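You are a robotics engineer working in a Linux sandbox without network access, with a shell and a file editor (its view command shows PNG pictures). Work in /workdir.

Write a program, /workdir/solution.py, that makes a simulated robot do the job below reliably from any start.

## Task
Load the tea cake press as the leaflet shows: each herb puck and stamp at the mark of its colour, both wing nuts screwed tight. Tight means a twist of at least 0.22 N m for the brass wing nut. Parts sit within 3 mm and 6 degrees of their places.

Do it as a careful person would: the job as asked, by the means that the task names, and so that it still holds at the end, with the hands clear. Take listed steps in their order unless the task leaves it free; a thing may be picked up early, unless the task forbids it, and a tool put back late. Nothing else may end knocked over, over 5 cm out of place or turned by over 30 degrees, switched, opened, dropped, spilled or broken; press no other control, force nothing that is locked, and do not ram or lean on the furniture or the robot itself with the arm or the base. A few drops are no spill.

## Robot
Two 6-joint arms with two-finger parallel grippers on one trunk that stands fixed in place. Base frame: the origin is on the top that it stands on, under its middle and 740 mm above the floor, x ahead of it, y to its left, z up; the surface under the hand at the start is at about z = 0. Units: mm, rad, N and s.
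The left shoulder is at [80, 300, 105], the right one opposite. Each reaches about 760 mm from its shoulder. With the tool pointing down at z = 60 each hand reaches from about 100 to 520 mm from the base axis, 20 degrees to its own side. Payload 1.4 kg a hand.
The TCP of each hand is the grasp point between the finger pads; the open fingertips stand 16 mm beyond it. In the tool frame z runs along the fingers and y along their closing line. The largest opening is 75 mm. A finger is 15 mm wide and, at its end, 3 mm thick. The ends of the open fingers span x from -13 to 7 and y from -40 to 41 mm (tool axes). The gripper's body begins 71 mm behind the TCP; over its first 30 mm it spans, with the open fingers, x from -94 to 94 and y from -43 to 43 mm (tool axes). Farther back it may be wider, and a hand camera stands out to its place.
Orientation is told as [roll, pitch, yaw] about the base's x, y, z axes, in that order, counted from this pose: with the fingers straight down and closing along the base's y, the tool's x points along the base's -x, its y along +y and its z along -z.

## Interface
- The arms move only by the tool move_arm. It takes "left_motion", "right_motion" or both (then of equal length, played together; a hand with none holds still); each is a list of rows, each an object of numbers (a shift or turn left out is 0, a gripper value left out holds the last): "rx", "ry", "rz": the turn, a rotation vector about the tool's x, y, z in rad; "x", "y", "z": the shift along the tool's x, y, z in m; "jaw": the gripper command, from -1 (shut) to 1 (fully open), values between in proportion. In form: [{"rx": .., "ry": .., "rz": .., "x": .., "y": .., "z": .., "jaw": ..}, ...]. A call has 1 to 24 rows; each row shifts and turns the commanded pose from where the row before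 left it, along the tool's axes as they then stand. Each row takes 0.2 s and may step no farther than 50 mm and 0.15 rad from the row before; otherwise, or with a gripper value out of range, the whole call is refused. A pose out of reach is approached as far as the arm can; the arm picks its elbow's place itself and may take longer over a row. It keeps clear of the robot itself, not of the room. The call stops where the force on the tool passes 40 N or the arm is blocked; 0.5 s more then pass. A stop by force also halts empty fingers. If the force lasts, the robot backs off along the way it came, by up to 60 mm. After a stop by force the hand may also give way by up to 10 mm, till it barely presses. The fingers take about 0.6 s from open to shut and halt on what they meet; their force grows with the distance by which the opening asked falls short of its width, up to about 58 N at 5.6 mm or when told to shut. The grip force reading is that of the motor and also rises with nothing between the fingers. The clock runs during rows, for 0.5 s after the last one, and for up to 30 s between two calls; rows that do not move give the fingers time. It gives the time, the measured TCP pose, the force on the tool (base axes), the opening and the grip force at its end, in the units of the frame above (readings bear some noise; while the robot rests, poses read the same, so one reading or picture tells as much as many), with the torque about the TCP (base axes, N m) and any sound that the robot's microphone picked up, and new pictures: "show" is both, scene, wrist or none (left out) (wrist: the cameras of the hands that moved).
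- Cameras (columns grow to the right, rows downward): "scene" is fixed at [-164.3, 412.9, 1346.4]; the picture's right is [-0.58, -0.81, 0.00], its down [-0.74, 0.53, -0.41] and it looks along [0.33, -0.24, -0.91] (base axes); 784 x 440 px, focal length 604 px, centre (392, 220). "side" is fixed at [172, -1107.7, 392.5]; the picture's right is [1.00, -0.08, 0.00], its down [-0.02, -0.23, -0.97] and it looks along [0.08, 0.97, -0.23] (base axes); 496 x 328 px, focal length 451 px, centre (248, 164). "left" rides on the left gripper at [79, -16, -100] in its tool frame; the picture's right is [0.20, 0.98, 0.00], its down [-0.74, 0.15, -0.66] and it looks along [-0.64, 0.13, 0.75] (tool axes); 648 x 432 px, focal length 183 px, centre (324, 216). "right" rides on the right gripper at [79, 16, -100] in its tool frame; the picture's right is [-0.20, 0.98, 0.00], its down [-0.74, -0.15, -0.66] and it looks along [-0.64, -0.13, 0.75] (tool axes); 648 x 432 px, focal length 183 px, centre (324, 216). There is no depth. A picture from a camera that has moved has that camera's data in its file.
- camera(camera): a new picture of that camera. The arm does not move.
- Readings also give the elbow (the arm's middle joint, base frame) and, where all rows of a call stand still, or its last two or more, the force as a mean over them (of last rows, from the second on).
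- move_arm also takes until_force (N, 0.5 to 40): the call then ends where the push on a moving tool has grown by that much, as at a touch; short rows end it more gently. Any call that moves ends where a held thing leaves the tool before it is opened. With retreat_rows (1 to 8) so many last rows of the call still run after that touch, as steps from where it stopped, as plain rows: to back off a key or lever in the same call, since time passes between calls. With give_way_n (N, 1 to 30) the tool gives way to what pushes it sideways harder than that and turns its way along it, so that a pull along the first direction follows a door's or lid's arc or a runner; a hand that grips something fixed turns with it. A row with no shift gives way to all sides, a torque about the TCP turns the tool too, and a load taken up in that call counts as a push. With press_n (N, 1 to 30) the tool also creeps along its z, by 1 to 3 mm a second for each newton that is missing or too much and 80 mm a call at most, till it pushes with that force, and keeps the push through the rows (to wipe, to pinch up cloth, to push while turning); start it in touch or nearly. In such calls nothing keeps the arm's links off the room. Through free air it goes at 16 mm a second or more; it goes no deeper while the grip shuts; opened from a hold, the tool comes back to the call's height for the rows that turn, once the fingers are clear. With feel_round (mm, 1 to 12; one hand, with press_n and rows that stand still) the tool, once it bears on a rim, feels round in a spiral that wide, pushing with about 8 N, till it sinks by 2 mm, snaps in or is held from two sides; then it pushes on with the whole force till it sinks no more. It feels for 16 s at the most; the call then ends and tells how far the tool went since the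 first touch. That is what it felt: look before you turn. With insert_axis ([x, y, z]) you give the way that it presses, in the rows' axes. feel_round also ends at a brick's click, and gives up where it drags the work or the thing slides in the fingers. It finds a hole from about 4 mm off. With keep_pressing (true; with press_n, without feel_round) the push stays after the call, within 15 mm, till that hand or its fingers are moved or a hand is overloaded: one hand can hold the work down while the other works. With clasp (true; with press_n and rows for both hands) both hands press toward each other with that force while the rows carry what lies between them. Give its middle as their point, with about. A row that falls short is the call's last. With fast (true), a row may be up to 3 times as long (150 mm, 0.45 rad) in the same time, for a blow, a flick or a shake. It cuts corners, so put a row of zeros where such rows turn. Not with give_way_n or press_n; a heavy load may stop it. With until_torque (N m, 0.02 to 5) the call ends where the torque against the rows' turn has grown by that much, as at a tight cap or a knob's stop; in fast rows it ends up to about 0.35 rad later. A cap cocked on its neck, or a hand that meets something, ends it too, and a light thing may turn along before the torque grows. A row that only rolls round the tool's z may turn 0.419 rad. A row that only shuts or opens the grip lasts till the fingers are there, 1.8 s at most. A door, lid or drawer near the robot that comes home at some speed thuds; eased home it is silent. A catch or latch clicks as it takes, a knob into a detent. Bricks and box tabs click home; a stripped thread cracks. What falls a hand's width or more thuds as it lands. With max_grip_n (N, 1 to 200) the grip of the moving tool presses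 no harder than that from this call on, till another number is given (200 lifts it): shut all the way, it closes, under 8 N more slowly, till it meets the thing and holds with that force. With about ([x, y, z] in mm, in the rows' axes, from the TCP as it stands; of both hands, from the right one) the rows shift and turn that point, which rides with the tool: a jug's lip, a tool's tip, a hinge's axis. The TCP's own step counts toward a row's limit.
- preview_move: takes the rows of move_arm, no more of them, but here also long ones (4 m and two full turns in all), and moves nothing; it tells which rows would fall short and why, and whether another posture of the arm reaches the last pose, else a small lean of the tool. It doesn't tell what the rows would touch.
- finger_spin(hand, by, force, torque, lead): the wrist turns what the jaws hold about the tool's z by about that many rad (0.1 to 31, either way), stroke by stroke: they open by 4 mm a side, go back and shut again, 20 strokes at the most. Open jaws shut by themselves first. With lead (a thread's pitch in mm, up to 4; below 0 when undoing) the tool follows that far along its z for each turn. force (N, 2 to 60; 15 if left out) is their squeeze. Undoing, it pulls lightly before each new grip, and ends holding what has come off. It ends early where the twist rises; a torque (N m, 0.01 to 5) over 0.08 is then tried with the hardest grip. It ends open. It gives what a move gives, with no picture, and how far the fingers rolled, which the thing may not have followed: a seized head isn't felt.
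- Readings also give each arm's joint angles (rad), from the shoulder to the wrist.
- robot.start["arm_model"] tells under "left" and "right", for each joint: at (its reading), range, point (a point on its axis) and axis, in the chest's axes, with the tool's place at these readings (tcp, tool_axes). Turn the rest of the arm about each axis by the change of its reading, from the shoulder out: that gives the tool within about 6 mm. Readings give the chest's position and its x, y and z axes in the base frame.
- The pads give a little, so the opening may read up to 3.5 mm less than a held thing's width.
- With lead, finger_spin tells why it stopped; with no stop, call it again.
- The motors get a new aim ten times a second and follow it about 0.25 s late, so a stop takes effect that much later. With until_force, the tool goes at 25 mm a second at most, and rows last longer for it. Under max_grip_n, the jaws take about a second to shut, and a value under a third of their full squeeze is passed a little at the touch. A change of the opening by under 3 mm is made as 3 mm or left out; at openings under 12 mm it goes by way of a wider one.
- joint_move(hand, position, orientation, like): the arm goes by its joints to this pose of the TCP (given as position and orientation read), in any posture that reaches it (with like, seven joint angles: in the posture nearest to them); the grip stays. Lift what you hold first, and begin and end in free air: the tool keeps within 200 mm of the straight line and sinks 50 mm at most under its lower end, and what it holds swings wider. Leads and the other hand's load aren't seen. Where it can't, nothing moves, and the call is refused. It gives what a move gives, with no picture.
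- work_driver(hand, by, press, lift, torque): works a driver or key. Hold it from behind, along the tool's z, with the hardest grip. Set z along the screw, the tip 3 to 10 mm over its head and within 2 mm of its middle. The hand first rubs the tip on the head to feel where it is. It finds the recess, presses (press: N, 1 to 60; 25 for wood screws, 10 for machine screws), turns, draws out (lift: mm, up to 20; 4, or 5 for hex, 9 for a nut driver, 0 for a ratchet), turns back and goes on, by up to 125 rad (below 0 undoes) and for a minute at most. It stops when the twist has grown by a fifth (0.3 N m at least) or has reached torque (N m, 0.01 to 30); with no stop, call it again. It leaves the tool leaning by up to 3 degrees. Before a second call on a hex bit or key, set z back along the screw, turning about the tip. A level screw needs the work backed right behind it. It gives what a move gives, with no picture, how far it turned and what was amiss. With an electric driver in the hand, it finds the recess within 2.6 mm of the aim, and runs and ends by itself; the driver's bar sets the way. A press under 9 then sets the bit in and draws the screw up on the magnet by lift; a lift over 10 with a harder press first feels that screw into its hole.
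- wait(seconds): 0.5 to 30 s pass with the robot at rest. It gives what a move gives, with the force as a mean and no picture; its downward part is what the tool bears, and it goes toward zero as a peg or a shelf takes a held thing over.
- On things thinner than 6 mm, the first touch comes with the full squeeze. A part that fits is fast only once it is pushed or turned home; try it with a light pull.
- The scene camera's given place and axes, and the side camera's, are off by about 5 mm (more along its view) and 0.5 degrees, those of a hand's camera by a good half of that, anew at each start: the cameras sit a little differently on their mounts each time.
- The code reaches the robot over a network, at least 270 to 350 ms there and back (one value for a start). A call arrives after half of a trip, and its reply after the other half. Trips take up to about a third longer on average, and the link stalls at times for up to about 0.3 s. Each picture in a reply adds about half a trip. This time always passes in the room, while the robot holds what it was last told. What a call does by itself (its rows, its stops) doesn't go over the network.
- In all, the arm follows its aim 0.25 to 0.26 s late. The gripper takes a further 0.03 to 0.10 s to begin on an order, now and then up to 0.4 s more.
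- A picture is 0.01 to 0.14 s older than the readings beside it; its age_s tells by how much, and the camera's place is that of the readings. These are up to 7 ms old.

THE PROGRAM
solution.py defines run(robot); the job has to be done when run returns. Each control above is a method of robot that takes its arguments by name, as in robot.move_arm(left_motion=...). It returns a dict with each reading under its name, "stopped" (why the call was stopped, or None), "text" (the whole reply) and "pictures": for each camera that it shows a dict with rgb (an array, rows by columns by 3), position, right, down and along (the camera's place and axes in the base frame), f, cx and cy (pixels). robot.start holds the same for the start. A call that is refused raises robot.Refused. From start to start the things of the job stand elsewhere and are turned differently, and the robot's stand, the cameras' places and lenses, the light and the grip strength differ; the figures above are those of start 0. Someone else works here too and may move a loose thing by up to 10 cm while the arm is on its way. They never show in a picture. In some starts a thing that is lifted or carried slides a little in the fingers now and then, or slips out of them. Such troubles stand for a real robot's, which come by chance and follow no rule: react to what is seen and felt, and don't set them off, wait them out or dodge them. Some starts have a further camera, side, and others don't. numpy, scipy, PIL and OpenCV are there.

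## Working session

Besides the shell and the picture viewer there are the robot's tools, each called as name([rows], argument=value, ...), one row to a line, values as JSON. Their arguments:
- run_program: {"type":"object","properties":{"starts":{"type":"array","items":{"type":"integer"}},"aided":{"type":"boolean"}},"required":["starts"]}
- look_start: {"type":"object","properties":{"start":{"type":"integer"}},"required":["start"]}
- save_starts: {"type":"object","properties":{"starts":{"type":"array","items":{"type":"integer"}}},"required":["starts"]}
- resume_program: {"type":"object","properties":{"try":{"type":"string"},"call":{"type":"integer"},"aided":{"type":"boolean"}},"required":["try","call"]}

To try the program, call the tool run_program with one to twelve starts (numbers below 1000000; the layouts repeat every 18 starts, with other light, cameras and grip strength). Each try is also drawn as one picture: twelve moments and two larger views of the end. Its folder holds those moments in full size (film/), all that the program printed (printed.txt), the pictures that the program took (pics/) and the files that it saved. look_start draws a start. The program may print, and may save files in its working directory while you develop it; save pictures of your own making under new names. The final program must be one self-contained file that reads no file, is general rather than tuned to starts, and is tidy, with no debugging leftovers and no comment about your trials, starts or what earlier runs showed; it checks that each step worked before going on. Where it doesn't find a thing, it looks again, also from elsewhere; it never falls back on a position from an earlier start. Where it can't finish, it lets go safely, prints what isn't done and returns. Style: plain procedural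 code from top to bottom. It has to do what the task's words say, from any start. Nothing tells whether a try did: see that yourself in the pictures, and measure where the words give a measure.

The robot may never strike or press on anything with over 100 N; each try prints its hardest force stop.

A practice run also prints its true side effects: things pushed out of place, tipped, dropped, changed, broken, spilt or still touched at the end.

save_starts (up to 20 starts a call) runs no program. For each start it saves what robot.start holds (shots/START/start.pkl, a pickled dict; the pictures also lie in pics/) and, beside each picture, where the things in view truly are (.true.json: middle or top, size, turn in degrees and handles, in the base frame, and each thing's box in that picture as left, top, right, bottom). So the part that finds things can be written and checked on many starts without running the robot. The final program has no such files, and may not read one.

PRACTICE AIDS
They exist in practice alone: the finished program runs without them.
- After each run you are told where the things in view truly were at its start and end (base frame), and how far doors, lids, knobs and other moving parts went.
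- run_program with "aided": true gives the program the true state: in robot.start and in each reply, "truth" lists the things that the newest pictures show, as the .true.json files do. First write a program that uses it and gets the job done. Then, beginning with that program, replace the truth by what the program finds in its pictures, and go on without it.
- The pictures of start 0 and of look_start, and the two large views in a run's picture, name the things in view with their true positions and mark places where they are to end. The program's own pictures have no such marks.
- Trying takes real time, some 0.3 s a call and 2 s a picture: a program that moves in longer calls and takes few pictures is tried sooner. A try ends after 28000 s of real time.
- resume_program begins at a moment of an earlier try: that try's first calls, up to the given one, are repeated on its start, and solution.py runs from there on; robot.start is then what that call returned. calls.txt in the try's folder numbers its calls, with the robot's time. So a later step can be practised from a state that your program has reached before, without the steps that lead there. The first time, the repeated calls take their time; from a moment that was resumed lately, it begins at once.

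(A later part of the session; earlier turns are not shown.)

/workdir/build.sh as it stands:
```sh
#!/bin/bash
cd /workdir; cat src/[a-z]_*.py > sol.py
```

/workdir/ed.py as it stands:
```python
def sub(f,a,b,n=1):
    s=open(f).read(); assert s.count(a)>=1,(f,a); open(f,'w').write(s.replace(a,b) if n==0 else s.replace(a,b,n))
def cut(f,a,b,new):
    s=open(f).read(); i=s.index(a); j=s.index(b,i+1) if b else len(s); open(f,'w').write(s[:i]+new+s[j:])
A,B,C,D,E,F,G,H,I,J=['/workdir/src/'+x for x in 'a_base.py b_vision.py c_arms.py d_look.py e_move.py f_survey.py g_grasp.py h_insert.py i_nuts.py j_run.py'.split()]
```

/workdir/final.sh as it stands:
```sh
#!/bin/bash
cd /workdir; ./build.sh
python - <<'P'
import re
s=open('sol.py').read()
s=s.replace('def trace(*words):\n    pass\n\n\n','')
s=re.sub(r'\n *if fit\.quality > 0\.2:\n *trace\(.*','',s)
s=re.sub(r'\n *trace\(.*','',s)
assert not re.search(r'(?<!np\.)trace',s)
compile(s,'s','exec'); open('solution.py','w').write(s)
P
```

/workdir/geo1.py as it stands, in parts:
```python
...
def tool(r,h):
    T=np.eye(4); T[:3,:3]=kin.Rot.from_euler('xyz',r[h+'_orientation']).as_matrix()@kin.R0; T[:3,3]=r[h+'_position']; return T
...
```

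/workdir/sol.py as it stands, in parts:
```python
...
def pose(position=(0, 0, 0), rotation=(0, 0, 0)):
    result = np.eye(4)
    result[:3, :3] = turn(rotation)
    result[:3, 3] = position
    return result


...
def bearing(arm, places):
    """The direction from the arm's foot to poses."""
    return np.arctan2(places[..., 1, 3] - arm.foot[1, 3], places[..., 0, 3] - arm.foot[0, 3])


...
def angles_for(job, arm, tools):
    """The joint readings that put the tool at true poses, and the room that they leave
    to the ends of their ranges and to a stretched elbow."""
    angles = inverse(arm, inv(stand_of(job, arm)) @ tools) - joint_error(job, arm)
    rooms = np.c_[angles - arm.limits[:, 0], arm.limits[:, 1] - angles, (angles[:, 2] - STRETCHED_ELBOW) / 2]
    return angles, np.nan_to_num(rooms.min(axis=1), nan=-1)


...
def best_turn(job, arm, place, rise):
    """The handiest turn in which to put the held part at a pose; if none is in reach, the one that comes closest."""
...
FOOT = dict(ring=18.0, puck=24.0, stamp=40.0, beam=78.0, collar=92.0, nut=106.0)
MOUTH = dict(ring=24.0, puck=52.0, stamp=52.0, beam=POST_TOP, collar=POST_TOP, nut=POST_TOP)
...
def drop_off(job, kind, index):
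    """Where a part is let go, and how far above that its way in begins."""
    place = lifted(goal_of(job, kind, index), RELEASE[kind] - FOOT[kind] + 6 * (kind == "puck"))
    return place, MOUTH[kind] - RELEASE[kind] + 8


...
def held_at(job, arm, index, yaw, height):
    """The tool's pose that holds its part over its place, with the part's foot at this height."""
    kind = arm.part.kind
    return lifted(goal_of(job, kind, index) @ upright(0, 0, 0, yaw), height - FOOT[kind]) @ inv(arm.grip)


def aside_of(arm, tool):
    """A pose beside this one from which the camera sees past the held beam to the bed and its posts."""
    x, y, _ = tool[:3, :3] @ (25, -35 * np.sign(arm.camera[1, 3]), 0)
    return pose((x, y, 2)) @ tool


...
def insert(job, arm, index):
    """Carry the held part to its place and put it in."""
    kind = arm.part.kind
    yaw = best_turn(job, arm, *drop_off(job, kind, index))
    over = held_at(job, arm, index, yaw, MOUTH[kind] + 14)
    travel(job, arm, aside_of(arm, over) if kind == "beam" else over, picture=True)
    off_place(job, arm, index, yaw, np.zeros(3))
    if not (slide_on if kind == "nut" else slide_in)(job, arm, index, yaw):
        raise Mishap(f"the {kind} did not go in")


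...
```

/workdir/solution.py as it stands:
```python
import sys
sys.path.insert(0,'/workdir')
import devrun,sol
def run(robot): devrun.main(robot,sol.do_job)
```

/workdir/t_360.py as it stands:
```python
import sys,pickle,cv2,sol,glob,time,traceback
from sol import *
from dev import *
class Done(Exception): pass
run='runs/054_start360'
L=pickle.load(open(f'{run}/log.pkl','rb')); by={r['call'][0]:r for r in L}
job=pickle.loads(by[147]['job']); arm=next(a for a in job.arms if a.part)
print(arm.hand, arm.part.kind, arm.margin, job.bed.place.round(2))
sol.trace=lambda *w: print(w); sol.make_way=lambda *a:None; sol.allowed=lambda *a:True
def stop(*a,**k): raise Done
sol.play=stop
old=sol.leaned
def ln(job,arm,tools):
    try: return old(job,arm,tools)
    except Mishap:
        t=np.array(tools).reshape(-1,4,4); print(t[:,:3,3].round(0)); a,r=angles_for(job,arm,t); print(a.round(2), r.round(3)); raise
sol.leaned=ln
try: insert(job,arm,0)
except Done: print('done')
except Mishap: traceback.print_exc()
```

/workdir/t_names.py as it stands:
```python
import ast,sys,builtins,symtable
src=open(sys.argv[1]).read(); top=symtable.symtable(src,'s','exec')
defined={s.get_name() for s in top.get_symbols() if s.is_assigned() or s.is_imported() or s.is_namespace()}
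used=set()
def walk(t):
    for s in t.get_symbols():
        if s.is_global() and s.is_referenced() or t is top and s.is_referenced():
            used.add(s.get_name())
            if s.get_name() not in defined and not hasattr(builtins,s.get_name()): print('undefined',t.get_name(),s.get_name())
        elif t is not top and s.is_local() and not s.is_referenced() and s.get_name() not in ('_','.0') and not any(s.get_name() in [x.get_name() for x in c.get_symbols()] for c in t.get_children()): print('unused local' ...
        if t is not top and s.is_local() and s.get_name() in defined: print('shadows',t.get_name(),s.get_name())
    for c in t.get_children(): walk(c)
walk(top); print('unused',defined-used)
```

```bash
cd /workdir && cp -r src v/src_v4 && python - <<'E'
from ed import *
sub(H,'''def aside_of(arm, tool):
    """A pose beside this one from which the camera sees past the held beam to the bed and its posts."""
    x, y, _ = tool[:3, :3] @ (25, -35 * np.sign(arm.camera[1, 3]), 0)
    return pose((x, y, 2)) @ tool
''','''def aside_of(job, arm, tool):
    """A pose beside this one from which the camera sees past the held beam to the bed and its posts.
    Where the wrist cannot roll any farther, the hand swings round with the arm."""
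    x, y, _ = tool[:3, :3] @ (25, -35 * np.sign(arm.camera[1, 3]), 0)
    aside = pose((x, y, 2)) @ tool
    swung = pose(aside[:3, 3], (0, 0, bearing(arm, aside) - bearing(arm, tool))) @ pose(-tool[:3, 3]) @ tool
    rooms = angles_for(job, arm, np.array([aside, swung]))[1]
    return swung if rooms[0] < min(rooms[1] - 0.01, 0.04) else aside
''')
sub(H,'aside_of(arm, over)','aside_of(job, arm, over)')
E
./build.sh; cat >> t_360.py <<'E'
yaw = best_turn(job, arm, *drop_off(job, 'beam', 0)); over = held_at(job, arm, 0, yaw, MOUTH['beam'] + 14)
print(arm.limits); print(angles_for(job,arm,np.array([over,aside_of(job,arm,over),held_at(job, arm, 0, yaw, FOOT['beam'])]))); print(over.round(2)); print(aside_of(job,arm,over).round(2))
E
python t_360.py
```

```text
left beam 0.015 [[ -0.01   1.     0.   352.99]
 [ -1.    -0.01   0.   118.12]
 [  0.     0.     1.     0.  ]
 [  0.     0.     0.     1.  ]]
('way', np.float64(148.33333333333334), np.float64(170.0), np.float64(21.27995698311338))
done
[[-2.58  3.02]
 [-1.54  2.06]
 [ 0.03  3.05]
 [-1.54  1.54]
 [ 0.03  3.11]
 [-2.06  2.06]]
(array([[0.47, 0.28, 1.41, 1.51, 1.58, 2.02],
       [0.58, 0.22, 1.46, 1.51, 1.57, 2.01],
       [0.47, 0.27, 1.63, 1.3 , 1.58, 2.02]]), array([0.02, 0.03, 0.04]))
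[[ -0.01  -1.     0.   352.85]
 [ -1.     0.01   0.01 103.91]
 [ -0.01   0.    -1.   152.91]
 [  0.     0.     0.     1.  ]]
[[ -0.13  -0.99   0.   317.59]
 [ -0.99   0.13   0.01  79.27]
 [ -0.01   0.    -1.   154.91]
 [  0.     0.     0.     1.  ]]
```

```bash
cd /workdir && ./final.sh && awk 'length>120' solution.py; python t_names.py solution.py | grep -i undefined; wc -l solution.py; grep -n "open(\|pickle\|truth\|import \|trace" solution.py; cp solution.py keep_v2.py; sed -n 1,285p solution.py
```

```text
1965 solution.py
13:from functools import lru_cache, partial
14:from itertools import permutations, product
15:from types import SimpleNamespace
17:import cv2
18:import numpy as np
19:from numpy.linalg import inv, norm
20:from scipy.spatial import ConvexHull
70:    angle = np.arctan2(norm(axis), (np.trace(r) - 1) / 2)
"""Load the tea cake press as its leaflet shows.

Order: mould rings on the seats, pucks and then stamps into the rings at the mark of
their colour, the beam over the posts, the collars, and the wing nuts screwed tight.

The joint readings are a few degrees off, so the hand cameras do the fine work: the
known outlines of the bed, the boards and the parts are fitted to the edges in each
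picture, and a Kalman filter learns the arms' errors from these fits.

Units are mm and rad. A pose is a 4 x 4 matrix. A thing's origin is the middle of its
foot, with z up and x along its length.
"""
from functools import lru_cache, partial
from itertools import permutations, product
from types import SimpleNamespace

import cv2
import numpy as np
from numpy.linalg import inv, norm
from scipy.spatial import ConvexHull

HANDS = ("left", "right")
COLOURS = ("red", "yellow", "green")

BOARD_TOP, BED_TOP, POST_TOP = 8.0, 18.0, 118.0
SEATS_X, POSTS_X = (-54.0, 0.0, 54.0), (-102.0, 102.0)
HEIGHT = dict(ring=34.0, puck=16.0, stamp=38.0, beam=14.0, collar=14.0, nut=24.0)
RADIUS = dict(ring=23.0, puck=17.5, stamp=18.0, beam=14.0, collar=11.0, nut=14.0, bed=48.0, board=98.0)
GRIP_WIDTH = dict(ring=45.5, puck=35.0, stamp=27.5, beam=28.0, collar=22.0, nut=21.0)
TIP_HEIGHT = dict(ring=17.0, puck=8.5, stamp=20.0, beam=5.0, collar=3.5, nut=3.5)
SQUEEZE = dict(ring=35, puck=6, stamp=40, beam=58, collar=50, nut=58)
ROUND = ("ring", "puck", "stamp", "collar")
TIP, PAD = 16.0, 10.0
FULL_GAP, WING_WIDTH = 75.0, 4.4


class Mishap(Exception):
    """A step went otherwise than planned and has to be tried anew."""


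class Stuck(Exception):
    """A step cannot be done."""


# ---------------------------------------------------------------- poses

def turn(vector):
    return cv2.Rodrigues(np.asarray(vector, float))[0]


def pose(position=(0, 0, 0), rotation=(0, 0, 0)):
    result = np.eye(4)
    result[:3, :3] = turn(rotation)
    result[:3, 3] = position
    return result


def upright(x, y, z, yaw=0.0):
    return pose((x, y, z), (0, 0, yaw))


def from_step(step):
    return pose(step[:3], step[3:])


def to_step(matrix):
    """The shift and the rotation vector of a pose."""
    r = matrix[:3, :3]
    axis = np.array([r[2, 1] - r[1, 2], r[0, 2] - r[2, 0], r[1, 0] - r[0, 1]]) / 2
    angle = np.arctan2(norm(axis), (np.trace(r) - 1) / 2)
    return np.r_[matrix[:3, 3], axis * angle / max(norm(axis), 1e-12)]


def apply(matrix, points):
    return np.asarray(points, float) @ matrix[:3, :3].T + matrix[:3, 3]


def lifted(matrix, height):
    return pose((0, 0, height)) @ matrix


def wrap(angle):
    return (angle + np.pi) % (2 * np.pi) - np.pi


def heading(matrix):
    return np.arctan2(matrix[1, 0], matrix[0, 0])


def levelled(matrix):
    return upright(*matrix[:3, 3], heading(matrix))


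def apart(a, b):
    return norm(a[:2, 3] - b[:2, 3])


FINGERS_DOWN = np.diag([-1.0, 1.0, -1.0, 1.0])


# ---------------------------------------------------------------- shapes

def solid(vertices):
    """A convex body: its corners and the planes of its faces."""
    vertices = np.array(vertices, float)
    planes = np.unique(np.round(ConvexHull(vertices).equations, 4), axis=0)
    return SimpleNamespace(vertices=vertices, planes=planes)


def circle(radius, z, count, x=0.0, y=0.0):
    angles = np.arange(count) * 2 * np.pi / count
    return np.c_[x + radius * np.cos(angles), y + radius * np.sin(angles), np.full(count, z)]


def drum(radius, low, high, bevel=0.0, x=0.0):
    levels = [(radius - bevel, low), (radius, low + bevel), (radius, high - bevel), (radius - bevel, high)]
    return solid(np.vstack([circle(r * 1.004, z, 28, x) for r, z in sorted(set(levels))]))


def oblong(half_x, half_y, z, x=0.0, y=0.0):
    return np.array([(x + i * half_x, y + j * half_y, z) for i, j in ((-1, -1), (1, -1), (1, 1), (-1, 1))])


def slab(half_x, half_y, low, high, x=0.0, y=0.0):
    return solid(np.vstack([oblong(half_x, half_y, z, x, y) for z in (low, high)]))


def wing(side):
    profile = ((9, 2), (19, 7.5), (23.2, 13.5), (24, 22), (19, 23.5), (16.5, 23), (9, 14.5))
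    return solid([(side * x, y, z) for x, z in profile for y in (-WING_WIDTH / 2, WING_WIDTH / 2)])


def along(corners, spacing):
    """Evenly spaced points round a closed polygon, with its direction at each."""
    sides = np.roll(corners, -1, axis=0) - corners
    lengths = norm(sides, axis=1) + 1e-9
    ends = np.cumsum(lengths)
    count = max(int(ends[-1] / spacing), 6)
    travelled = (np.arange(count) + 0.5) * ends[-1] / count
    side = np.searchsorted(ends, travelled)
    directions = sides[side] / lengths[side, None]
    return corners[side] + (travelled - ends[side] + lengths[side])[:, None] * directions, directions


def field(half_x, half_y, z, spacing, x=0.0, y=0.0):
    xs, ys = (np.linspace(-h, h, int(2 * h / spacing) + 2) for h in (half_x, half_y))
    return np.array([(x + i, y + j, z) for i in xs for j in ys])


def shape(solids, lines, paint, top, spacing):
    """A thing's model. solids give the silhouette and lines the further edges, sampled at this spacing.
    paint lists (colour, points); the colour None is the part's own. top is the height at which it is searched for."""
    hull = []
    for corners in (body.vertices for body in solids):
        rim = along(corners[cv2.convexHull(np.float32(corners[:, :2]), returnPoints=False)[:, 0]] * (1, 1, 0), 6)[0]
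        low, high = corners[:, 2].min(), corners[:, 2].max()
        hull += [rim + (0, 0, z) for z in np.linspace(low, high, 2 + int((high - low) / 15))]
    return SimpleNamespace(solids=solids, lines=lines, paint=paint, top=top, spacing=spacing, hull=np.vstack(hull))


def mark_points(seat):
    return field(16, 5, BED_TOP, 5, SEATS_X[seat], -36)


SHAPES = dict(
    board=shape([slab(133.3, 98.4, 4, 11.2)], [],
                [("grey", along(oblong(122, 88, 11), 10)[0]), ("warm", along(oblong(143, 108, 11), 10)[0])], 11, 8),
    bed=shape([slab(119.8, 47.9, 3, 16.8)] + [drum(4.92, BED_TOP - 1, POST_TOP, 1.2, x) for x in POSTS_X],
              [oblong(119.6, 47.7, 17.2)] + [oblong(20.07, 8.07, BED_TOP, x, -36) for x in SEATS_X]
              + [circle(16.88, 23.65, 40, x) for x in SEATS_X],
              [("dark", np.vstack([field(105, 6, BED_TOP, 12, 0, 34), field(8, 8, BED_TOP, 8, -98, -32),
                                   field(8, 8, BED_TOP, 8, 98, -32)])),
               ("coloured", np.vstack([mark_points(seat) for seat in range(3)]))], BED_TOP, 5.5),
    ring=shape([drum(22.7, 0, 33.7, 0.5)], [circle(19.75, 33.3, 40), circle(18.55, 0, 40)],
               [("grey", circle(21, 34, 24))], 33.5, 3.5),
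    puck=shape([drum(17.25, 0, 16, 1.0)], [], [(None, circle(14.5, 16, 20)), (None, circle(7, 16, 8))], 15.5, 3),
    stamp=shape([drum(17.87, 0, 13, 0.2), drum(13.5, 12, 38, 1.3)], [circle(12.8, 37.7, 40)],
                [(None, np.vstack([circle(9, 38, 12), circle(13.7, 27, 16)])), ("warm", circle(18.1, 8, 20))], 37.5, 3),
    beam=shape([slab(117.3, 13.6, 0.5, 13.7)], [circle(5.5, 14, 24, x) for x in POSTS_X] + [oblong(116.6, 12.6, 14)],
               [("grey", field(90, 8, 14, 12)), ("dark", np.vstack([circle(2, 14, 4, x) for x in POSTS_X]))], 14, 3.5),
    collar=shape([drum(11.0, 0, 14, 0.1)], [circle(6.4, 14, 24)], [("dark", circle(8.8, 14, 16))], 14, 2),
    nut=shape([drum(10.45, 0, 13.9), wing(-1), wing(1)], [circle(5.27, 13.9, 24), circle(10.45, 13.9, 32)],
              [("yellow", circle(8, 14, 16))], 14, 2))
SHAPES["board"].hull = np.vstack([along(oblong(133.3 - inset, 98.4 - inset, 11.2), 6)[0] for inset in (0, 4)])


def fallen_forms(role, tilts, grip_level, grip_width, rims, paint):
    """Enter as kinds of their own the ways in which a part may lie, tilted about y by these degrees.
    Their origin is under the level at which they are gripped. rims and paint give circles as (radius, level)."""
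    for degrees in tilts:
        kind, tilt = f"{role} tilted by {degrees} degrees", pose(rotation=(0, np.radians(degrees), 0))
        tilt = tilt @ upright(0, 0, -grip_level, np.pi / 2)
        corners = apply(tilt, np.vstack([body.vertices for body in SHAPES[role].solids]))
        pads, tilt = -corners[:, 2].min(), lifted(tilt, -corners[:, 2].min())
        HEIGHT[kind], RADIUS[kind] = np.ptp(corners[:, 2]), np.ptp(corners[:, :2], axis=0).mean() / 2
        GRIP_WIDTH[kind], TIP_HEIGHT[kind], SQUEEZE[kind] = grip_width, max(pads - 6, 5.5), min(SQUEEZE[role], 40)
        SHAPES[kind] = shape([solid(apply(tilt, body.vertices)) for body in SHAPES[role].solids],
                             [apply(tilt, circle(*rim, 32)) for rim in rims],
                             [(colour, apply(tilt, np.vstack([circle(*each, 20) for each in circles])))
                              for colour, circles in paint],
                             HEIGHT[kind] / 2, SHAPES[role].spacing)
        yield kind


FALLEN = {role: list(fallen_forms(role, *details)) for role, *details in (
    ("ring", [90], 17, 45.5, list(product((19.75, 22.4), (0, 33.7))), [("grey", [(22.9, 8), (22.9, 26)])]),
    ("puck", [90], 8, 35, [(16.7, 0), (16.7, 16)], [(None, [(17.4, 8), (9, 0), (9, 16)])]),
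    ("stamp", [101, 180], 6.5, 36, [(17.87, 0), (17.87, 13), (12.8, 37.7)],
     [(None, [(13.7, 22), (13.7, 31), (8, 38)]), ("warm", [(18.1, 6.5), (12, 0)])]),
    ("beam", [], 0, 0, [], []),
    ("collar", [90], 7, 22, list(product((6.4, 11), (0, 14))), [("dark", [(11.1, 7), (8.8, 0), (8.8, 14)])]),
    ("nut", [90, 140, 180], 18, 47.5, list(product((5.27, 10.45), (0, 13.9))),
     [("yellow", [(10.6, 7), (8, 0), (8, 14)])]))}


@lru_cache(maxsize=None)
def gripper_solids(gap, stroke=0):
    """The two fingers and the body of a hand, in the tool's frame.
    With a stroke, the fingers are all that they sweep as they shut so far."""
    finger = ((6.5, 0, 16), (6.5, 3, 16), (-5, 0, 16), (-5, 3, 16), (7, 0, -70), (7, 26, -70), (7, 25, -55),
              (-74, 0, -70), (-74, 26, -70), (-60, 25, -55))
    fingers = [solid([(x, side * (each / 2 + y), z) for x, y, z in finger for each in (gap, gap - stroke)])
               for side in (-1, 1)]
    return fingers + [slab(52, max(48, gap / 2 + 26), -102, -62, -43), slab(45, 42, -210, -102, -45)]


def fingertip_edges(gap):
    """The silhouette of both fingertips as the hand's own camera sees it."""
    chain = np.array([(7, 5.6, -2), (6.5, 2.9, 15.75), (6.5, 0, 15.75), (-4.8, 0, 15.75), (-21.7, 0, -4)])
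    points, directions = [], []
    for side in (-1, 1):
        corners = (chain + (0, gap / 2, 0)) * (1, side, 1)
        for a, b, count in zip(corners, corners[1:], (8, 2, 5, 8)):
            points += [a + (b - a) * (i + 1) / (count + 1) for i in range(count)]
            directions += [(b - a) / norm(b - a)] * count
    return np.array(points), np.array(directions), np.zeros(len(points), bool), 1.0


def hidden(points, eye, body, grow):
    """Which points the convex body, grown by a margin, hides from the eye."""
    here = points @ body.planes[:, :3].T + body.planes[:, 3] - grow
    there = body.planes[:, :3] @ eye + body.planes[:, 3] - grow
    share = here / np.where(np.abs(here - there) < 1e-9, 1e-9, here - there)
    enters = np.where((here > 0) & (there <= 0), share, 0).max(axis=1)
    leaves = np.where((here <= 0) & (there > 0), share, 1).min(axis=1)
    return (enters < leaves) & ~((here > 0) & (there > 0)).any(axis=1)


def self_hidden(kind, points, eye):
    if kind == "ring":
        share = (HEIGHT["ring"] - points[:, 2]) / max(eye[2], 40)
        through_bore = norm(points[:, :2] + share[:, None] * (eye[:2] - points[:, :2]), axis=1) < 17
        return (points[:, 2] < 30) & (norm(points[:, :2], axis=1) < 20) & ~through_bore
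    return np.any([hidden(points, eye, body, -0.5) for body in SHAPES[kind].solids], axis=0)


def outline(kind, eye):
    """The edges of a thing that show from an eye: points, directions, and which border on the table."""
    model = SHAPES[kind]
    pieces = []
    for body in model.solids:
        rays = body.vertices - eye
        ahead = rays.mean(axis=0) / norm(rays.mean(axis=0))
        if kind in ("bed", "board", "beam") and np.ptp(body.vertices[:, 0]) > 100:
            ahead = np.array([0.0, 0.0, -1.0])
        right = np.cross(ahead, (0.6, 0.8, 0) if abs(ahead[2]) > 0.5 else (0, 0, 1))
        flat = np.c_[rays @ right, rays @ np.cross(ahead, right)] / np.maximum(rays @ ahead, 1)[:, None]
        order = cv2.convexHull(np.float32(1000 * flat), clockwise=True, returnPoints=False)[:, 0]
        pieces.append(along(body.vertices[order], model.spacing))
    for edge in model.lines:
        pieces.append(along(edge, min(model.spacing, np.ptp(edge, axis=0).max() / (12 if kind == "beam" else 4))))
    points, directions = (np.vstack(part) for part in zip(*pieces))
    on_table = np.arange(len(points)) < (len(pieces[0][0]) if kind in ("bed", "board") else 0)
    keep = ~self_hidden(kind, points, eye)
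    return points[keep], directions[keep], on_table[keep]


# ---------------------------------------------------------------- pictures

def ramp(value, zero, one):
    return np.clip((value - zero) / (one - zero), 0, 1)


def make_view(picture, camera=None):
    """A white-balanced picture with its camera; blocks lists (pose, solids, owner) of what may hide things."""
```

run_program(starts=[364,365,366,367,368,369,370,371,372,373,374,375])

```text
start 364: the program ran to its end; ended at 928 s after 426 calls; force stops 0; side effects: none; picture: runs/055_start364/film.png
truly, at the start (base frame, mm): press bed middle [333.0, 181.0, 59.0], turned 79.0 degrees; mould ring middle [243.0, 550.0, 25.0], turned -74.0 degrees; hawthorn puck middle [357.0, 410.0, 16.0], turned -74.0 degrees; red stamp middle [346.0, -130.0, 27.0], turned -178.0 degrees; mould ring middle [267.0, 486.0, 25.0], turned -173.0 degrees; chrysanthemum puck middle [320.0, 544.0, 16.0], turned 98.0 degrees; yellow stamp middle [325.0, -227.0, 27.0], turned -31.0 degrees; mould ring middle [289.0, 390.0, 25.0], turned -74.0 degrees; mint puck middle [338.0, 480.0, 16.0], turned 72.0 degrees; green stamp middle [374.0, -58.0, 27.0], turned 7.0 degrees; press beam middle [393.0, 507.0, 15.0], turned -74.0 degrees; black collar middle [262.0, -127.0, 15.0], turned -91.0 degrees; black collar middle [274.0, -184.0, 15.0], turned -37.0 degrees; brass wing nut middle [282.0, -62.0, 20.0], turned -160.0 degrees; brass wing nut middle [226.0, -259.0, 20.0], turned 120.0 degrees; mould board middle [323.0, 487.0, 6.0], turned -74.0 degrees
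truly, at the end (base frame, mm): press bed middle [333.0, 181.0, 59.0], turned 79.0 degrees; mould ring middle [343.0, 234.0, 35.0], turned 131.0 degrees; hawthorn puck middle [322.0, 128.0, 32.0], turned -76.0 degrees; red stamp middle [323.0, 127.0, 59.0], turned -177.0 degrees; mould ring middle [333.0, 180.0, 35.0], turned 149.0 degrees; yellow stamp middle [332.0, 180.0, 59.0], turned 60.0 degrees; mould ring middle [323.0, 127.0, 35.0], turned -35.0 degrees; green stamp middle [343.0, 234.0, 59.0], turned 102.0 degrees; press beam middle [333.0, 181.0, 85.0], turned 79.0 degrees; black collar middle [314.0, 80.0, 99.0], turned -62.0 degrees; black collar middle [352.0, 280.0, 98.0], turned -103.0 degrees; brass wing nut middle [352.0, 281.0, 117.0], turned 68.0 degrees; brass wing nut middle [314.0, 80.0, 118.0], turned -51.0 degrees; mould board middle [323.0, 487.0, 6.0], turned -74.0 degrees; stamp board middle [301.0, -155.0, 6.0], turned -91.0 degrees
Mishap at 28 s: the ring is not where or how it was.
The press is loaded and both wing nuts are tight.

start 365: the program ran to its end; ended at 907 s after 424 calls; force stops 0; side effects: none; picture: runs/055_start365/film.png
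truly, at the start (base frame, mm): press bed middle [234.0, 87.0, 59.0], turned 159.0 degrees; mould ring middle [281.0, 481.0, 25.0], turned -105.0 degrees; hawthorn puck middle [324.0, 324.0, 16.0], turned 78.0 degrees; red stamp middle [309.0, -235.0, 27.0], turned 26.0 degrees; mould ring middle [259.0, 401.0, 25.0], turned -105.0 degrees; chrysanthemum puck middle [342.0, 469.0, 16.0], turned 85.0 degrees; yellow stamp middle [346.0, -286.0, 27.0], turned -83.0 degrees; mould ring middle [237.0, 321.0, 25.0], turned -105.0 degrees; mint puck middle [327.0, 382.0, 16.0], turned -105.0 degrees; green stamp middle [303.0, -134.0, 27.0], turned -57.0 degrees; press beam middle [387.0, 366.0, 15.0], turned -105.0 degrees; black collar middle [215.0, -196.0, 15.0], turned 96.0 degrees; black collar middle [362.0, -232.0, 15.0], turned -86.0 degrees; brass wing nut middle [236.0, -106.0, 20.0], turned -5.0 degrees; brass wing nut middle [284.0, -292.0, 20.0], turned 15.0 degrees; mould board middle [317.0, 385.0, 6.0], turned -105.0 degrees
truly, at the end (base frame, mm): press bed middle [234.0, 87.0, 59.0], turned 159.0 degrees; mould ring middle [233.0, 87.0, 35.0], turned 55.0 degrees; hawthorn puck middle [285.0, 67.0, 32.0], turned 96.0 degrees; red stamp middle [285.0, 68.0, 59.0], turned -179.0 degrees; mould ring middle [285.0, 68.0, 35.0], turned 89.0 degrees; chrysanthemum puck middle [234.0, 88.0, 32.0], turned 1.0 degrees; yellow stamp middle [233.0, 86.0, 59.0], turned -22.0 degrees; mould ring middle [183.0, 107.0, 35.0], turned -132.0 degrees; mint puck middle [184.0, 107.0, 32.0], turned -174.0 degrees; green stamp middle [183.0, 107.0, 58.0], turned -50.0 degrees; press beam middle [233.0, 88.0, 85.0], turned 159.0 degrees; black collar middle [328.0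, 50.0, 99.0], turned 134.0 degrees; black collar middle [139.0, 124.0, 98.0], turned -102.0 degrees; brass wing nut middle [139.0, 124.0, 117.0], turned -160.0 degrees; brass wing nut middle [329.0, 50.0, 118.0], turned -32.0 degrees; mould board middle [317.0, 385.0, 6.0], turned -105.0 degrees
The press is loaded and both wing nuts are tight.

start 366: the program ran to its end; ended at 914 s after 406 calls; force stops 0; side effects: none; picture: runs/055_start366/film.png
truly, at the start (base frame, mm): press bed middle [271.0, 82.0, 59.0], turned -161.0 degrees; mould ring middle [181.0, 495.0, 25.0], turned -90.0 degrees; hawthorn puck middle [252.0, 329.0, 16.0], turned -90.0 degrees; red stamp middle [283.0, -155.0, 27.0], turned -87.0 degrees; mould ring middle [176.0, 431.0, 25.0], turned -113.0 degrees; chrysanthemum puck middle [252.0, 495.0, 16.0], turned -90.0 degrees; yellow stamp middle [305.0, -209.0, 27.0], turned 86.0 degrees; mould ring middle [181.0, 329.0, 25.0], turned -90.0 degrees; mint puck middle [252.0, 412.0, 16.0], turned -90.0 degrees; green stamp middle [262.0, -84.0, 27.0], turned 23.0 degrees; press beam middle [314.0, 412.0, 15.0], turned -90.0 degrees; black collar middle [191.0, -132.0, 15.0], turned -87.0 degrees; black collar middle [250.0, -274.0, 15.0], turned -18.0 degrees; brass wing nut middle [188.0, -69.0, 20.0], turned -177.0 degrees; brass wing nut middle [198.0, -249.0, 20.0], turned -177.0 degrees; mould board middle [241.0, 412.0, 6.0], turned -90.0 degrees
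truly, at the end (base frame, mm): press bed middle [271.0, 82.0, 59.0], turned -161.0 degrees; mould ring middle [220.0, 65.0, 35.0], turned -132.0 degrees; hawthorn puck middle [323.0, 100.0, 32.0], turned -84.0 degrees; red stamp middle [322.0, 99.0, 59.0], turned 105.0 degrees; mould ring middle [270.0, 82.0, 35.0], turned 64.0 degrees; chrysanthemum puck middle [271.0, 82.0, 32.0], turned 177.0 degrees; yellow stamp middle [270.0, 83.0, 59.0], turned -128.0 degrees; mould ring middle [322.0, 99.0, 35.0], turned 133.0 degrees; mint puck middle [220.0, 64.0, 32.0], turned -161.0 degrees; green stamp middle [220.0, 65.0, 59.0], turned 2.0 degrees; press beam middle [270.0, 82.0, 85.0], turned -162.0 degrees; black collar middle [367.0, 114.0, 99.0], turned -47.0 degrees; black collar middle [174.0, 49.0, 98.0], turned -32.0 degrees; brass wing nut middle [174.0, 50.0, 117.0], turned 3.0 degrees; brass wing nut middle [367.0, 114.0, 118.0], turned 11.0 degrees; mould board middle [241.0, 412.0, 6.0], turned -90.0 degrees
Mishap at 274 s: the stamp is not where or how it was.
Mishap at 290 s: the stamp is not where or how it was.
The press is loaded and both wing nuts are tight.

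start 367: the program ran to its end; ended at 918 s after 406 calls; force stops 0; side effects: none; picture: runs/055_start367/film.png
truly, at the start (base frame, mm): press bed middle [311.0, 202.0, 59.0], turned 18.0 degrees; mould ring middle [236.0, 539.0, 25.0], turned -81.0 degrees; hawthorn puck middle [326.0, 357.0, 16.0], turned 52.0 degrees; red stamp middle [365.0, -97.0, 27.0], turned 67.0 degrees; mould ring middle [249.0, 457.0, 25.0], turned -81.0 degrees; chrysanthemum puck middle [298.0, 533.0, 16.0], turned -26.0 degrees; yellow stamp middle [376.0, -184.0, 27.0], turned -119.0 degrees; mould ring middle [263.0, 376.0, 25.0], turned -81.0 degrees; mint puck middle [320.0, 469.0, 16.0], turned -81.0 degrees; green stamp middle [369.0, -1.0, 27.0], turned -7.0 degrees; press beam middle [381.0, 479.0, 15.0], turned -81.0 degrees; black collar middle [263.0, -219.0, 7.0], turned 56.0 degrees; black collar middle [329.0, -39.0, 15.0], turned -94.0 degrees; brass wing nut middle [274.0, 4.0, 20.0], turned 90.0 degrees; brass wing nut middle [275.0, -138.0, 20.0], turned 2.0 degrees; mould board middle [309.0, 467.0, 6.0], turned -81.0 degrees
truly, at the end (base frame, mm): press bed middle [311.0, 202.0, 59.0], turned 18.0 degrees; mould ring middle [362.0, 219.0, 35.0], turned -118.0 degrees; hawthorn puck middle [260.0, 186.0, 32.0], turned -67.0 degrees; red stamp middle [259.0, 187.0, 59.0], turned -3.0 degrees; mould ring middle [310.0, 202.0, 35.0], turned -150.0 degrees; chrysanthemum puck middle [311.0, 202.0, 32.0], turned -95.0 degrees; yellow stamp middle [310.0, 201.0, 59.0], turned -28.0 degrees; mould ring middle [259.0, 186.0, 35.0], turned -126.0 degrees; mint puck middle [362.0, 219.0, 32.0], turned -106.0 degrees; green stamp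 middle [362.0, 220.0, 58.0], turned 1.0 degrees; press beam middle [310.0, 203.0, 85.0], turned -162.0 degrees; black collar middle [408.0, 234.0, 98.0], turned 54.0 degrees; black collar middle [214.0, 172.0, 99.0], turned -92.0 degrees; brass wing nut middle [214.0, 171.0, 118.0], turned -164.0 degrees; brass wing nut middle [408.0, 234.0, 117.0], turned -121.0 degrees; mould board middle [309.0, 467.0, 6.0], turned -81.0 degrees
The press is loaded and both wing nuts are tight.

start 368: the program ran to its end; ended at 1000 s after 463 calls; force stops 0; side effects: none; picture: runs/055_start368/film.png
truly, at the start (base frame, mm): press bed middle [218.0, 80.0, 59.0], turned -25.0 degrees; mould ring middle [181.0, 445.0, 25.0], turned -90.0 degrees; hawthorn puck middle [246.0, 297.0, 16.0], turned 17.0 degrees; red stamp middle [271.0, -236.0, 27.0], turned -73.0 degrees; mould ring middle [179.0, 340.0, 25.0], turned -1.0 degrees; chrysanthemum puck middle [259.0, 429.0, 16.0], turned -37.0 degrees; yellow stamp middle [299.0, -317.0, 27.0], turned -86.0 degrees; mould ring middle [172.0, 255.0, 25.0], turned -56.0 degrees; mint puck middle [252.0, 362.0, 16.0], turned -90.0 degrees; green stamp middle [265.0, -142.0, 27.0], turned 82.0 degrees; press beam middle [314.0, 362.0, 15.0], turned -90.0 degrees; black collar middle [169.0, -218.0, 15.0], turned -9.0 degrees; black collar middle [278.0, -356.0, 15.0], turned 4.0 degrees; brass wing nut middle [176.0, -133.0, 20.0], turned 167.0 degrees; brass wing nut middle [207.0, -307.0, 20.0], turned -130.0 degrees; stamp board middle [243.0, -240.0, 6.0], turned -86.0 degrees
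truly, at the end (base frame, mm): press bed middle [218.0, 80.0, 59.0], turned -25.0 degrees; mould ring middle [217.0, 80.0, 35.0], turned 165.0 degrees; hawthorn puck middle [169.0, 103.0, 32.0], turned -49.0 degrees; red stamp middle [170.0, 103.0, 59.0], turned -123.0 degrees; mould ring middle [169.0, 103.0, 35.0], turned -107.0 degrees; chrysanthemum puck middle [217.0, 80.0, 32.0], turned -124.0 degrees; yellow stamp middle [218.0, 80.0, 59.0], turned -24.0 degrees; mould ring middle [267.0, 57.0, 35.0], turned -105.0 degrees; mint puck middle [266.0, 57.0, 32.0], turned -138.0 degrees; green stamp middle [267.0, 57.0, 58.0], turned 126.0 degrees; press beam middle [217.0, 81.0, 85.0], turned 155.0 degrees; black collar middle [125.0, 123.0, 99.0], turned 90.0 degrees; black collar middle [310.0, 37.0, 98.0], turned 124.0 degrees; brass wing nut middle [310.0, 37.0, 117.0], turned -161.0 degrees; brass wing nut middle [125.0, 123.0, 118.0], turned -30.0 degrees; mould board middle [241.0, 362.0, 6.0], turned -90.0 degrees
Mishap at 50 s: the ring is not where or how it was.
The press is loaded and both wing nuts are tight.

start 369: the program ran to its end; ended at 876 s after 388 calls; force stops 0; side effects: none; picture: runs/055_start369/film.png
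truly, at the start (base frame, mm): press bed middle [240.0, 153.0, 59.0], turned 170.0 degrees; mould ring middle [224.0, 546.0, 25.0], turned -86.0 degrees; hawthorn puck middle [306.0, 385.0, 16.0], turned -86.0 degrees; red stamp middle [359.0, -113.0, 27.0], turned 178.0 degrees; mould ring middle [230.0, 463.0, 25.0], turned -86.0 degrees; chrysanthemum puck middle [295.0, 551.0, 16.0], turned -86.0 degrees; yellow stamp middle [328.0, -206.0, 27.0], turned -15.0 degrees; mould ring middle [235.0, 381.0, 25.0], turned -86.0 degrees; mint puck middle [283.0, 497.0, 16.0], turned -78.0 degrees; green stamp middle [317.0, -29.0, 27.0], turned -143.0 degrees; press beam middle [363.0, 472.0, 15.0], turned -86.0 degrees; black collar middle [207.0, -92.0, 15.0], turned 111.0 degrees; black collar middle [302.0, -94.0, 15.0], turned 79.0 degrees; brass wing nut middle [206.0, -10.0, 20.0], turned 159.0 degrees; brass wing nut middle [263.0, -207.0, 20.0], turned -173.0 degrees; mould board middle [290.0, 467.0, 6.0], turned -86.0 degrees
truly, at the end (base frame, mm): press bed middle [240.0, 153.0, 59.0], turned 170.0 degrees; mould ring middle [187.0, 162.0, 35.0], turned -151.0 degrees; hawthorn puck middle [294.0, 143.0, 32.0], turned -118.0 degrees; red stamp middle [293.0, 144.0, 59.0], turned -20.0 degrees; mould ring middle [293.0, 144.0, 35.0], turned 118.0 degrees; yellow stamp middle [239.0, 153.0, 59.0], turned 25.0 degrees; mould ring middle [239.0, 153.0, 35.0], turned 101.0 degrees; press beam middle [239.0, 153.0, 85.0], turned 170.0 degrees; black collar middle [340.0, 134.0, 99.0], turned 68.0 degrees; black collar middle [139.0, 171.0, 98.0], turned 153.0 degrees; brass wing nut middle [139.0, 171.0, 117.0], turned 40.0 degrees; brass wing nut middle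 [340.0, 135.0, 118.0], turned -17.0 degrees; mould board middle [290.0, 467.0, 6.0], turned -86.0 degrees; stamp board middle [292.0, -113.0, 6.0], turned -83.0 degrees
The press is loaded and both wing nuts are tight.

start 370: the program ran to its end; ended at 810 s after 385 calls; force stops 0; side effects: none; picture: runs/055_start370/film.png
truly, at the start (base frame, mm): press bed middle [280.0, 177.0, 59.0], turned -7.0 degrees; mould ring middle [224.0, 559.0, 25.0], turned 43.0 degrees; hawthorn puck middle [310.0, 426.0, 16.0], turned -7.0 degrees; red stamp middle [373.0, -119.0, 27.0], turned 10.0 degrees; mould ring middle [231.0, 466.0, 25.0], turned -86.0 degrees; chrysanthemum puck middle [297.0, 553.0, 16.0], turned -86.0 degrees; yellow stamp middle [304.0, -217.0, 27.0], turned -84.0 degrees; mould ring middle [237.0, 383.0, 25.0], turned -86.0 degrees; mint puck middle [306.0, 501.0, 16.0], turned -67.0 degrees; green stamp middle [364.0, -43.0, 27.0], turned -104.0 degrees; press beam middle [364.0, 474.0, 15.0], turned -86.0 degrees; black collar middle [295.0, -57.0, 15.0], turned 85.0 degrees; black collar middle [275.0, -147.0, 15.0], turned 91.0 degrees; brass wing nut middle [305.0, -14.0, 20.0], turned 148.0 degrees; brass wing nut middle [236.0, -187.0, 20.0], turned 166.0 degrees; mould board middle [291.0, 470.0, 6.0], turned -86.0 degrees
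truly, at the end (base frame, mm): press bed middle [280.0, 177.0, 59.0], turned -7.0 degrees; mould ring middle [334.0, 170.0, 35.0], turned -11.0 degrees; hawthorn puck middle [227.0, 183.0, 32.0], turned -77.0 degrees; red stamp middle [226.0, 183.0, 59.0], turned 24.0 degrees; mould ring middle [280.0, 177.0, 35.0], turned 176.0 degrees; chrysanthemum puck middle [281.0, 178.0, 32.0], turned -172.0 degrees; yellow stamp middle [280.0, 177.0, 59.0], turned -99.0 degrees; mould ring middle [226.0, 183.0, 35.0], turned -154.0 degrees; mint puck middle [334.0, 169.0, 32.0], turned -115.0 degrees; green stamp middle [334.0, 170.0, 58.0], turned -54.0 degrees; press beam middle [281.0, 177.0, 85.0], turned 173.0 degrees; black collar middle [382.0, 164.0, 98.0], turned 135.0 degrees; black collar middle [180.0, 189.0, 99.0], turned 114.0 degrees; brass wing nut middle [179.0, 189.0, 118.0], turned 179.0 degrees; brass wing nut middle [382.0, 165.0, 117.0], turned 28.0 degrees; mould board middle [291.0, 470.0, 6.0], turned -86.0 degrees
Mishap at 245 s: the stamp is not where or how it was.
The press is loaded and both wing nuts are tight.

start 371: the program ran to its end; ended at 963 s after 446 calls; force stops 0; side effects: none; picture: runs/055_start371/film.png
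truly, at the start (base frame, mm): press bed middle [171.0, 103.0, 59.0], turned 179.0 degrees; mould ring middle [208.0, 464.0, 25.0], turned -101.0 degrees; hawthorn puck middle [247.0, 287.0, 16.0], turned -101.0 degrees; red stamp middle [286.0, -140.0, 27.0], turned -98.0 degrees; mould ring middle [202.0, 400.0, 25.0], turned 154.0 degrees; chrysanthemum puck middle [278.0, 450.0, 16.0], turned -101.0 degrees; yellow stamp middle [304.0, -202.0, 27.0], turned 108.0 degrees; mould ring middle [177.0, 300.0, 25.0], turned -101.0 degrees; mint puck middle [262.0, 369.0, 16.0], turned -101.0 degrees; green stamp middle [306.0, -44.0, 27.0], turned -18.0 degrees; press beam middle [323.0, 357.0, 15.0], turned -101.0 degrees; black collar middle [156.0, -145.0, 15.0], turned -50.0 degrees; black collar middle [245.0, -234.0, 15.0], turned -67.0 degrees; brass wing nut middle [202.0, -83.0, 20.0], turned -139.0 degrees; brass wing nut middle [144.0, -269.0, 14.0], turned 36.0 degrees; press leaflet middle [503.0, -133.0, 133.0], turned -91.0 degrees
truly, at the end (base frame, mm): press bed middle [171.0, 103.0, 59.0], turned 179.0 degrees; mould ring middle [117.0, 104.0, 35.0], turned -148.0 degrees; hawthorn puck middle [225.0, 102.0, 32.0], turned -92.0 degrees; red stamp middle [226.0, 103.0, 59.0], turned -45.0 degrees; mould ring middle [171.0, 103.0, 35.0], turned -51.0 degrees; chrysanthemum puck middle [172.0, 103.0, 32.0], turned 163.0 degrees; yellow stamp middle [171.0, 103.0, 59.0], turned 91.0 degrees; mould ring middle [226.0, 102.0, 35.0], turned 103.0 degrees; mint puck middle [118.0, 105.0, 32.0], turned 176.0 degrees; green stamp middle [117.0, 103.0, 58.0], turned 82.0 degrees; press beam middle [170.0, 103.0, 85.0], turned 178.0 degrees; black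 collar middle [273.0, 100.0, 99.0], turned -101.0 degrees; black collar middle [69.0, 106.0, 98.0], turned -89.0 degrees; brass wing nut middle [273.0, 101.0, 118.0], turned -4.0 degrees; brass wing nut middle [69.0, 106.0, 117.0], turned 159.0 degrees; mould board middle [251.0, 371.0, 6.0], turned -101.0 degrees
Mishap at 235 s: the stamp is not where or how it was.
The press is loaded and both wing nuts are tight.

start 372: the program ran to its end; ended at 929 s after 414 calls; force stops 0; side effects: none; picture: runs/055_start372/film.png
truly, at the start (base frame, mm): press bed middle [336.0, 160.0, 59.0], turned -129.0 degrees; mould ring middle [249.0, 529.0, 25.0], turned 44.0 degrees; hawthorn puck middle [314.0, 372.0, 16.0], turned -90.0 degrees; red stamp middle [322.0, -120.0, 27.0], turned 16.0 degrees; mould ring middle [243.0, 455.0, 25.0], turned -90.0 degrees; chrysanthemum puck middle [310.0, 528.0, 16.0], turned -2.0 degrees; yellow stamp middle [347.0, -178.0, 27.0], turned -124.0 degrees; mould ring middle [243.0, 372.0, 25.0], turned -90.0 degrees; mint puck middle [318.0, 427.0, 16.0], turned -105.0 degrees; green stamp middle [331.0, -41.0, 27.0], turned -84.0 degrees; press beam middle [376.0, 455.0, 15.0], turned -90.0 degrees; black collar middle [254.0, -138.0, 15.0], turned 102.0 degrees; black collar middle [213.0, -139.0, 15.0], turned 116.0 degrees; brass wing nut middle [244.0, -25.0, 20.0], turned -77.0 degrees; brass wing nut middle [256.0, -190.0, 20.0], turned 65.0 degrees; mould board middle [303.0, 455.0, 6.0], turned -90.0 degrees
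truly, at the end (base frame, mm): press bed middle [336.0, 160.0, 59.0], turned -129.0 degrees; mould ring middle [336.0, 161.0, 35.0], turned -83.0 degrees; hawthorn puck middle [371.0, 202.0, 32.0], turned -87.0 degrees; red stamp middle [369.0, 203.0, 59.0], turned 78.0 degrees; mould ring middle [370.0, 203.0, 35.0], turned 152.0 degrees; chrysanthemum puck middle [335.0, 161.0, 32.0], turned -64.0 degrees; yellow stamp middle [337.0, 161.0, 59.0], turned -32.0 degrees; mould ring middle [303.0, 118.0, 35.0], turned -62.0 degrees; mint puck middle [303.0, 117.0, 32.0], turned -139.0 degrees; green stamp middle [303.0, 118.0, 59.0], turned -160.0 degrees; press beam middle [337.0, 160.0, 85.0], turned 51.0 degrees; black collar middle [272.0, 82.0, 98.0], turned 95.0 degrees; black collar middle [400.0, 240.0, 99.0], turned 117.0 degrees; brass wing nut middle [272.0, 81.0, 117.0], turned -141.0 degrees; brass wing nut middle [401.0, 239.0, 118.0], turned -172.0 degrees; mould board middle [303.0, 455.0, 6.0], turned -90.0 degrees
Mishap at 55 s: the ring is not where or how it was.
Mishap at 61 s: the ring is not where or how it was.
The press is loaded and both wing nuts are tight.

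start 373: the program ran to its end; ended at 970 s after 417 calls; force stops 0; side effects: none; picture: runs/055_start373/film.png
truly, at the start (base frame, mm): press bed middle [224.0, 89.0, 59.0], turned 144.0 degrees; mould ring middle [252.0, 449.0, 25.0], turned -158.0 degrees; hawthorn puck middle [332.0, 319.0, 16.0], turned -78.0 degrees; red stamp middle [270.0, -210.0, 27.0], turned -33.0 degrees; mould ring middle [246.0, 386.0, 25.0], turned -78.0 degrees; chrysanthemum puck middle [307.0, 506.0, 16.0], turned 90.0 degrees; yellow stamp middle [369.0, -246.0, 27.0], turned 134.0 degrees; mould ring middle [263.0, 304.0, 25.0], turned -78.0 degrees; mint puck middle [315.0, 400.0, 16.0], turned -78.0 degrees; green stamp middle [282.0, -136.0, 27.0], turned 26.0 degrees; press beam middle [376.0, 413.0, 15.0], turned -78.0 degrees; black collar middle [221.0, -142.0, 15.0], turned -76.0 degrees; black collar middle [215.0, -231.0, 15.0], turned 34.0 degrees; brass wing nut middle [222.0, -82.0, 20.0], turned 1.0 degrees; brass wing nut middle [228.0, -279.0, 20.0], turned -165.0 degrees; mould board middle [305.0, 398.0, 6.0], turned -78.0 degrees
truly, at the end (base frame, mm): press bed middle [224.0, 89.0, 59.0], turned 144.0 degrees; mould ring middle [180.0, 121.0, 35.0], turned 122.0 degrees; hawthorn puck middle [267.0, 57.0, 32.0], turned -122.0 degrees; red stamp middle [268.0, 56.0, 59.0], turned 107.0 degrees; mould ring middle [224.0, 88.0, 35.0], turned 46.0 degrees; yellow stamp middle [224.0, 88.0, 59.0], turned -160.0 degrees; mould ring middle [268.0, 57.0, 35.0], turned 116.0 degrees; mint puck middle [180.0, 121.0, 32.0], turned -159.0 degrees; green stamp middle [179.0, 121.0, 58.0], turned -76.0 degrees; press beam middle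 [223.0, 89.0, 84.0], turned 145.0 degrees; black collar middle [140.0, 148.0, 98.0], turned 36.0 degrees; black collar middle [306.0, 29.0, 99.0], turned 78.0 degrees; brass wing nut middle [307.0, 30.0, 118.0], turned -111.0 degrees; brass wing nut middle [141.0, 149.0, 117.0], turned 150.0 degrees; mould board middle [305.0, 398.0, 6.0], turned -78.0 degrees; stamp board middle [293.0, -192.0, 6.0], turned -91.0 degrees
The press is loaded and both wing nuts are tight.

start 374: the program ran to its end; ended at 1001 s after 430 calls; force stops 0; side effects: none; picture: runs/055_start374/film.png
truly, at the start (base frame, mm): press bed middle [235.0, 133.0, 59.0], turned 95.0 degrees; mould ring middle [189.0, 543.0, 25.0], turned 19.0 degrees; hawthorn puck middle [300.0, 374.0, 16.0], turned -76.0 degrees; red stamp middle [279.0, -196.0, 27.0], turned -140.0 degrees; mould ring middle [212.0, 438.0, 25.0], turned -76.0 degrees; chrysanthemum puck middle [261.0, 536.0, 16.0], turned -76.0 degrees; yellow stamp middle [295.0, -261.0, 27.0], turned 155.0 degrees; mould ring middle [231.0, 358.0, 25.0], turned -76.0 degrees; mint puck middle [265.0, 475.0, 16.0], turned -6.0 degrees; green stamp middle [305.0, -56.0, 27.0], turned -45.0 degrees; press beam middle [341.0, 470.0, 15.0], turned -76.0 degrees; black collar middle [172.0, -159.0, 15.0], turned 149.0 degrees; black collar middle [173.0, -203.0, 15.0], turned 120.0 degrees; brass wing nut middle [231.0, -34.0, 20.0], turned -56.0 degrees; brass wing nut middle [228.0, -225.0, 20.0], turned 95.0 degrees; mould board middle [270.0, 452.0, 6.0], turned -76.0 degrees
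truly, at the end (base frame, mm): press bed middle [235.0, 133.0, 59.0], turned 95.0 degrees; mould ring middle [234.0, 133.0, 35.0], turned 10.0 degrees; hawthorn puck middle [239.0, 80.0, 32.0], turned 176.0 degrees; red stamp middle [240.0, 79.0, 59.0], turned -10.0 degrees; mould ring middle [240.0, 79.0, 35.0], turned -78.0 degrees; yellow stamp middle [234.0, 132.0, 59.0], turned -147.0 degrees; mould ring middle [230.0, 187.0, 35.0], turned -176.0 degrees; green stamp middle [229.0, 187.0, 58.0], turned -151.0 degrees; press beam middle [234.0, 133.0, 84.0], turned 95.0 degrees; black collar middle [242.0, 31.0, 99.0], turned -136.0 degrees; black collar middle [225.0, 235.0, 98.0], turned 73.0 degrees; brass wing nut middle [243.0, 31.0, 118.0], turned -99.0 degrees; brass wing nut middle [226.0, 235.0, 117.0], turned 41.0 degrees; mould board middle [270.0, 452.0, 6.0], turned -76.0 degrees; stamp board middle [248.0, -153.0, 6.0], turned -88.0 degrees
Mishap at 360 s: the collar slipped out of the fingers.
Mishap at 451 s: the nut slipped out of the fingers.
The press is loaded and both wing nuts are tight.

start 375: the program ran to its end; ended at 919 s after 398 calls; force stops 0; side effects: none; picture: runs/055_start375/film.png
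truly, at the start (base frame, mm): press bed middle [279.0, 154.0, 59.0], turned 26.0 degrees; mould ring middle [234.0, 530.0, 25.0], turned -59.0 degrees; hawthorn puck middle [296.0, 335.0, 16.0], turned -85.0 degrees; red stamp middle [315.0, -167.0, 27.0], turned -153.0 degrees; mould ring middle [234.0, 422.0, 25.0], turned -89.0 degrees; chrysanthemum puck middle [302.0, 491.0, 16.0], turned -176.0 degrees; yellow stamp middle [362.0, -216.0, 27.0], turned -79.0 degrees; mould ring middle [233.0, 364.0, 25.0], turned 3.0 degrees; mint puck middle [305.0, 424.0, 16.0], turned -89.0 degrees; green stamp middle [295.0, -108.0, 27.0], turned -36.0 degrees; press beam middle [367.0, 425.0, 15.0], turned -89.0 degrees; black collar middle [298.0, -217.0, 15.0], turned 99.0 degrees; black collar middle [213.0, -149.0, 15.0], turned -23.0 degrees; brass wing nut middle [241.0, -66.0, 20.0], turned -169.0 degrees; brass wing nut middle [254.0, -238.0, 20.0], turned 127.0 degrees; mould board middle [294.0, 424.0, 6.0], turned -89.0 degrees
truly, at the end (base frame, mm): press bed middle [279.0, 154.0, 59.0], turned 26.0 degrees; mould ring middle [327.0, 177.0, 35.0], turned 109.0 degrees; hawthorn puck middle [230.0, 130.0, 32.0], turned -120.0 degrees; red stamp middle [230.0, 131.0, 59.0], turned -162.0 degrees; mould ring middle [279.0, 154.0, 35.0], turned -134.0 degrees; chrysanthemum puck middle [279.0, 153.0, 32.0], turned 112.0 degrees; yellow stamp middle [278.0, 154.0, 59.0], turned -29.0 degrees; mould ring middle [230.0, 130.0, 35.0], turned -92.0 degrees; mint puck middle [328.0, 178.0, 32.0], turned -87.0 degrees; green stamp middle [327.0, 177.0, 59.0], turned 165.0 degrees; press beam middle [279.0, 155.0, 85.0], turned -154.0 degrees; black collar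 middle [188.0, 110.0, 99.0], turned 36.0 degrees; black collar middle [370.0, 199.0, 98.0], turned -60.0 degrees; brass wing nut middle [371.0, 199.0, 117.0], turned 71.0 degrees; brass wing nut middle [188.0, 109.0, 118.0], turned -43.0 degrees; mould board middle [294.0, 424.0, 6.0], turned -89.0 degrees
The press is loaded and both wing nuts are tight.
```

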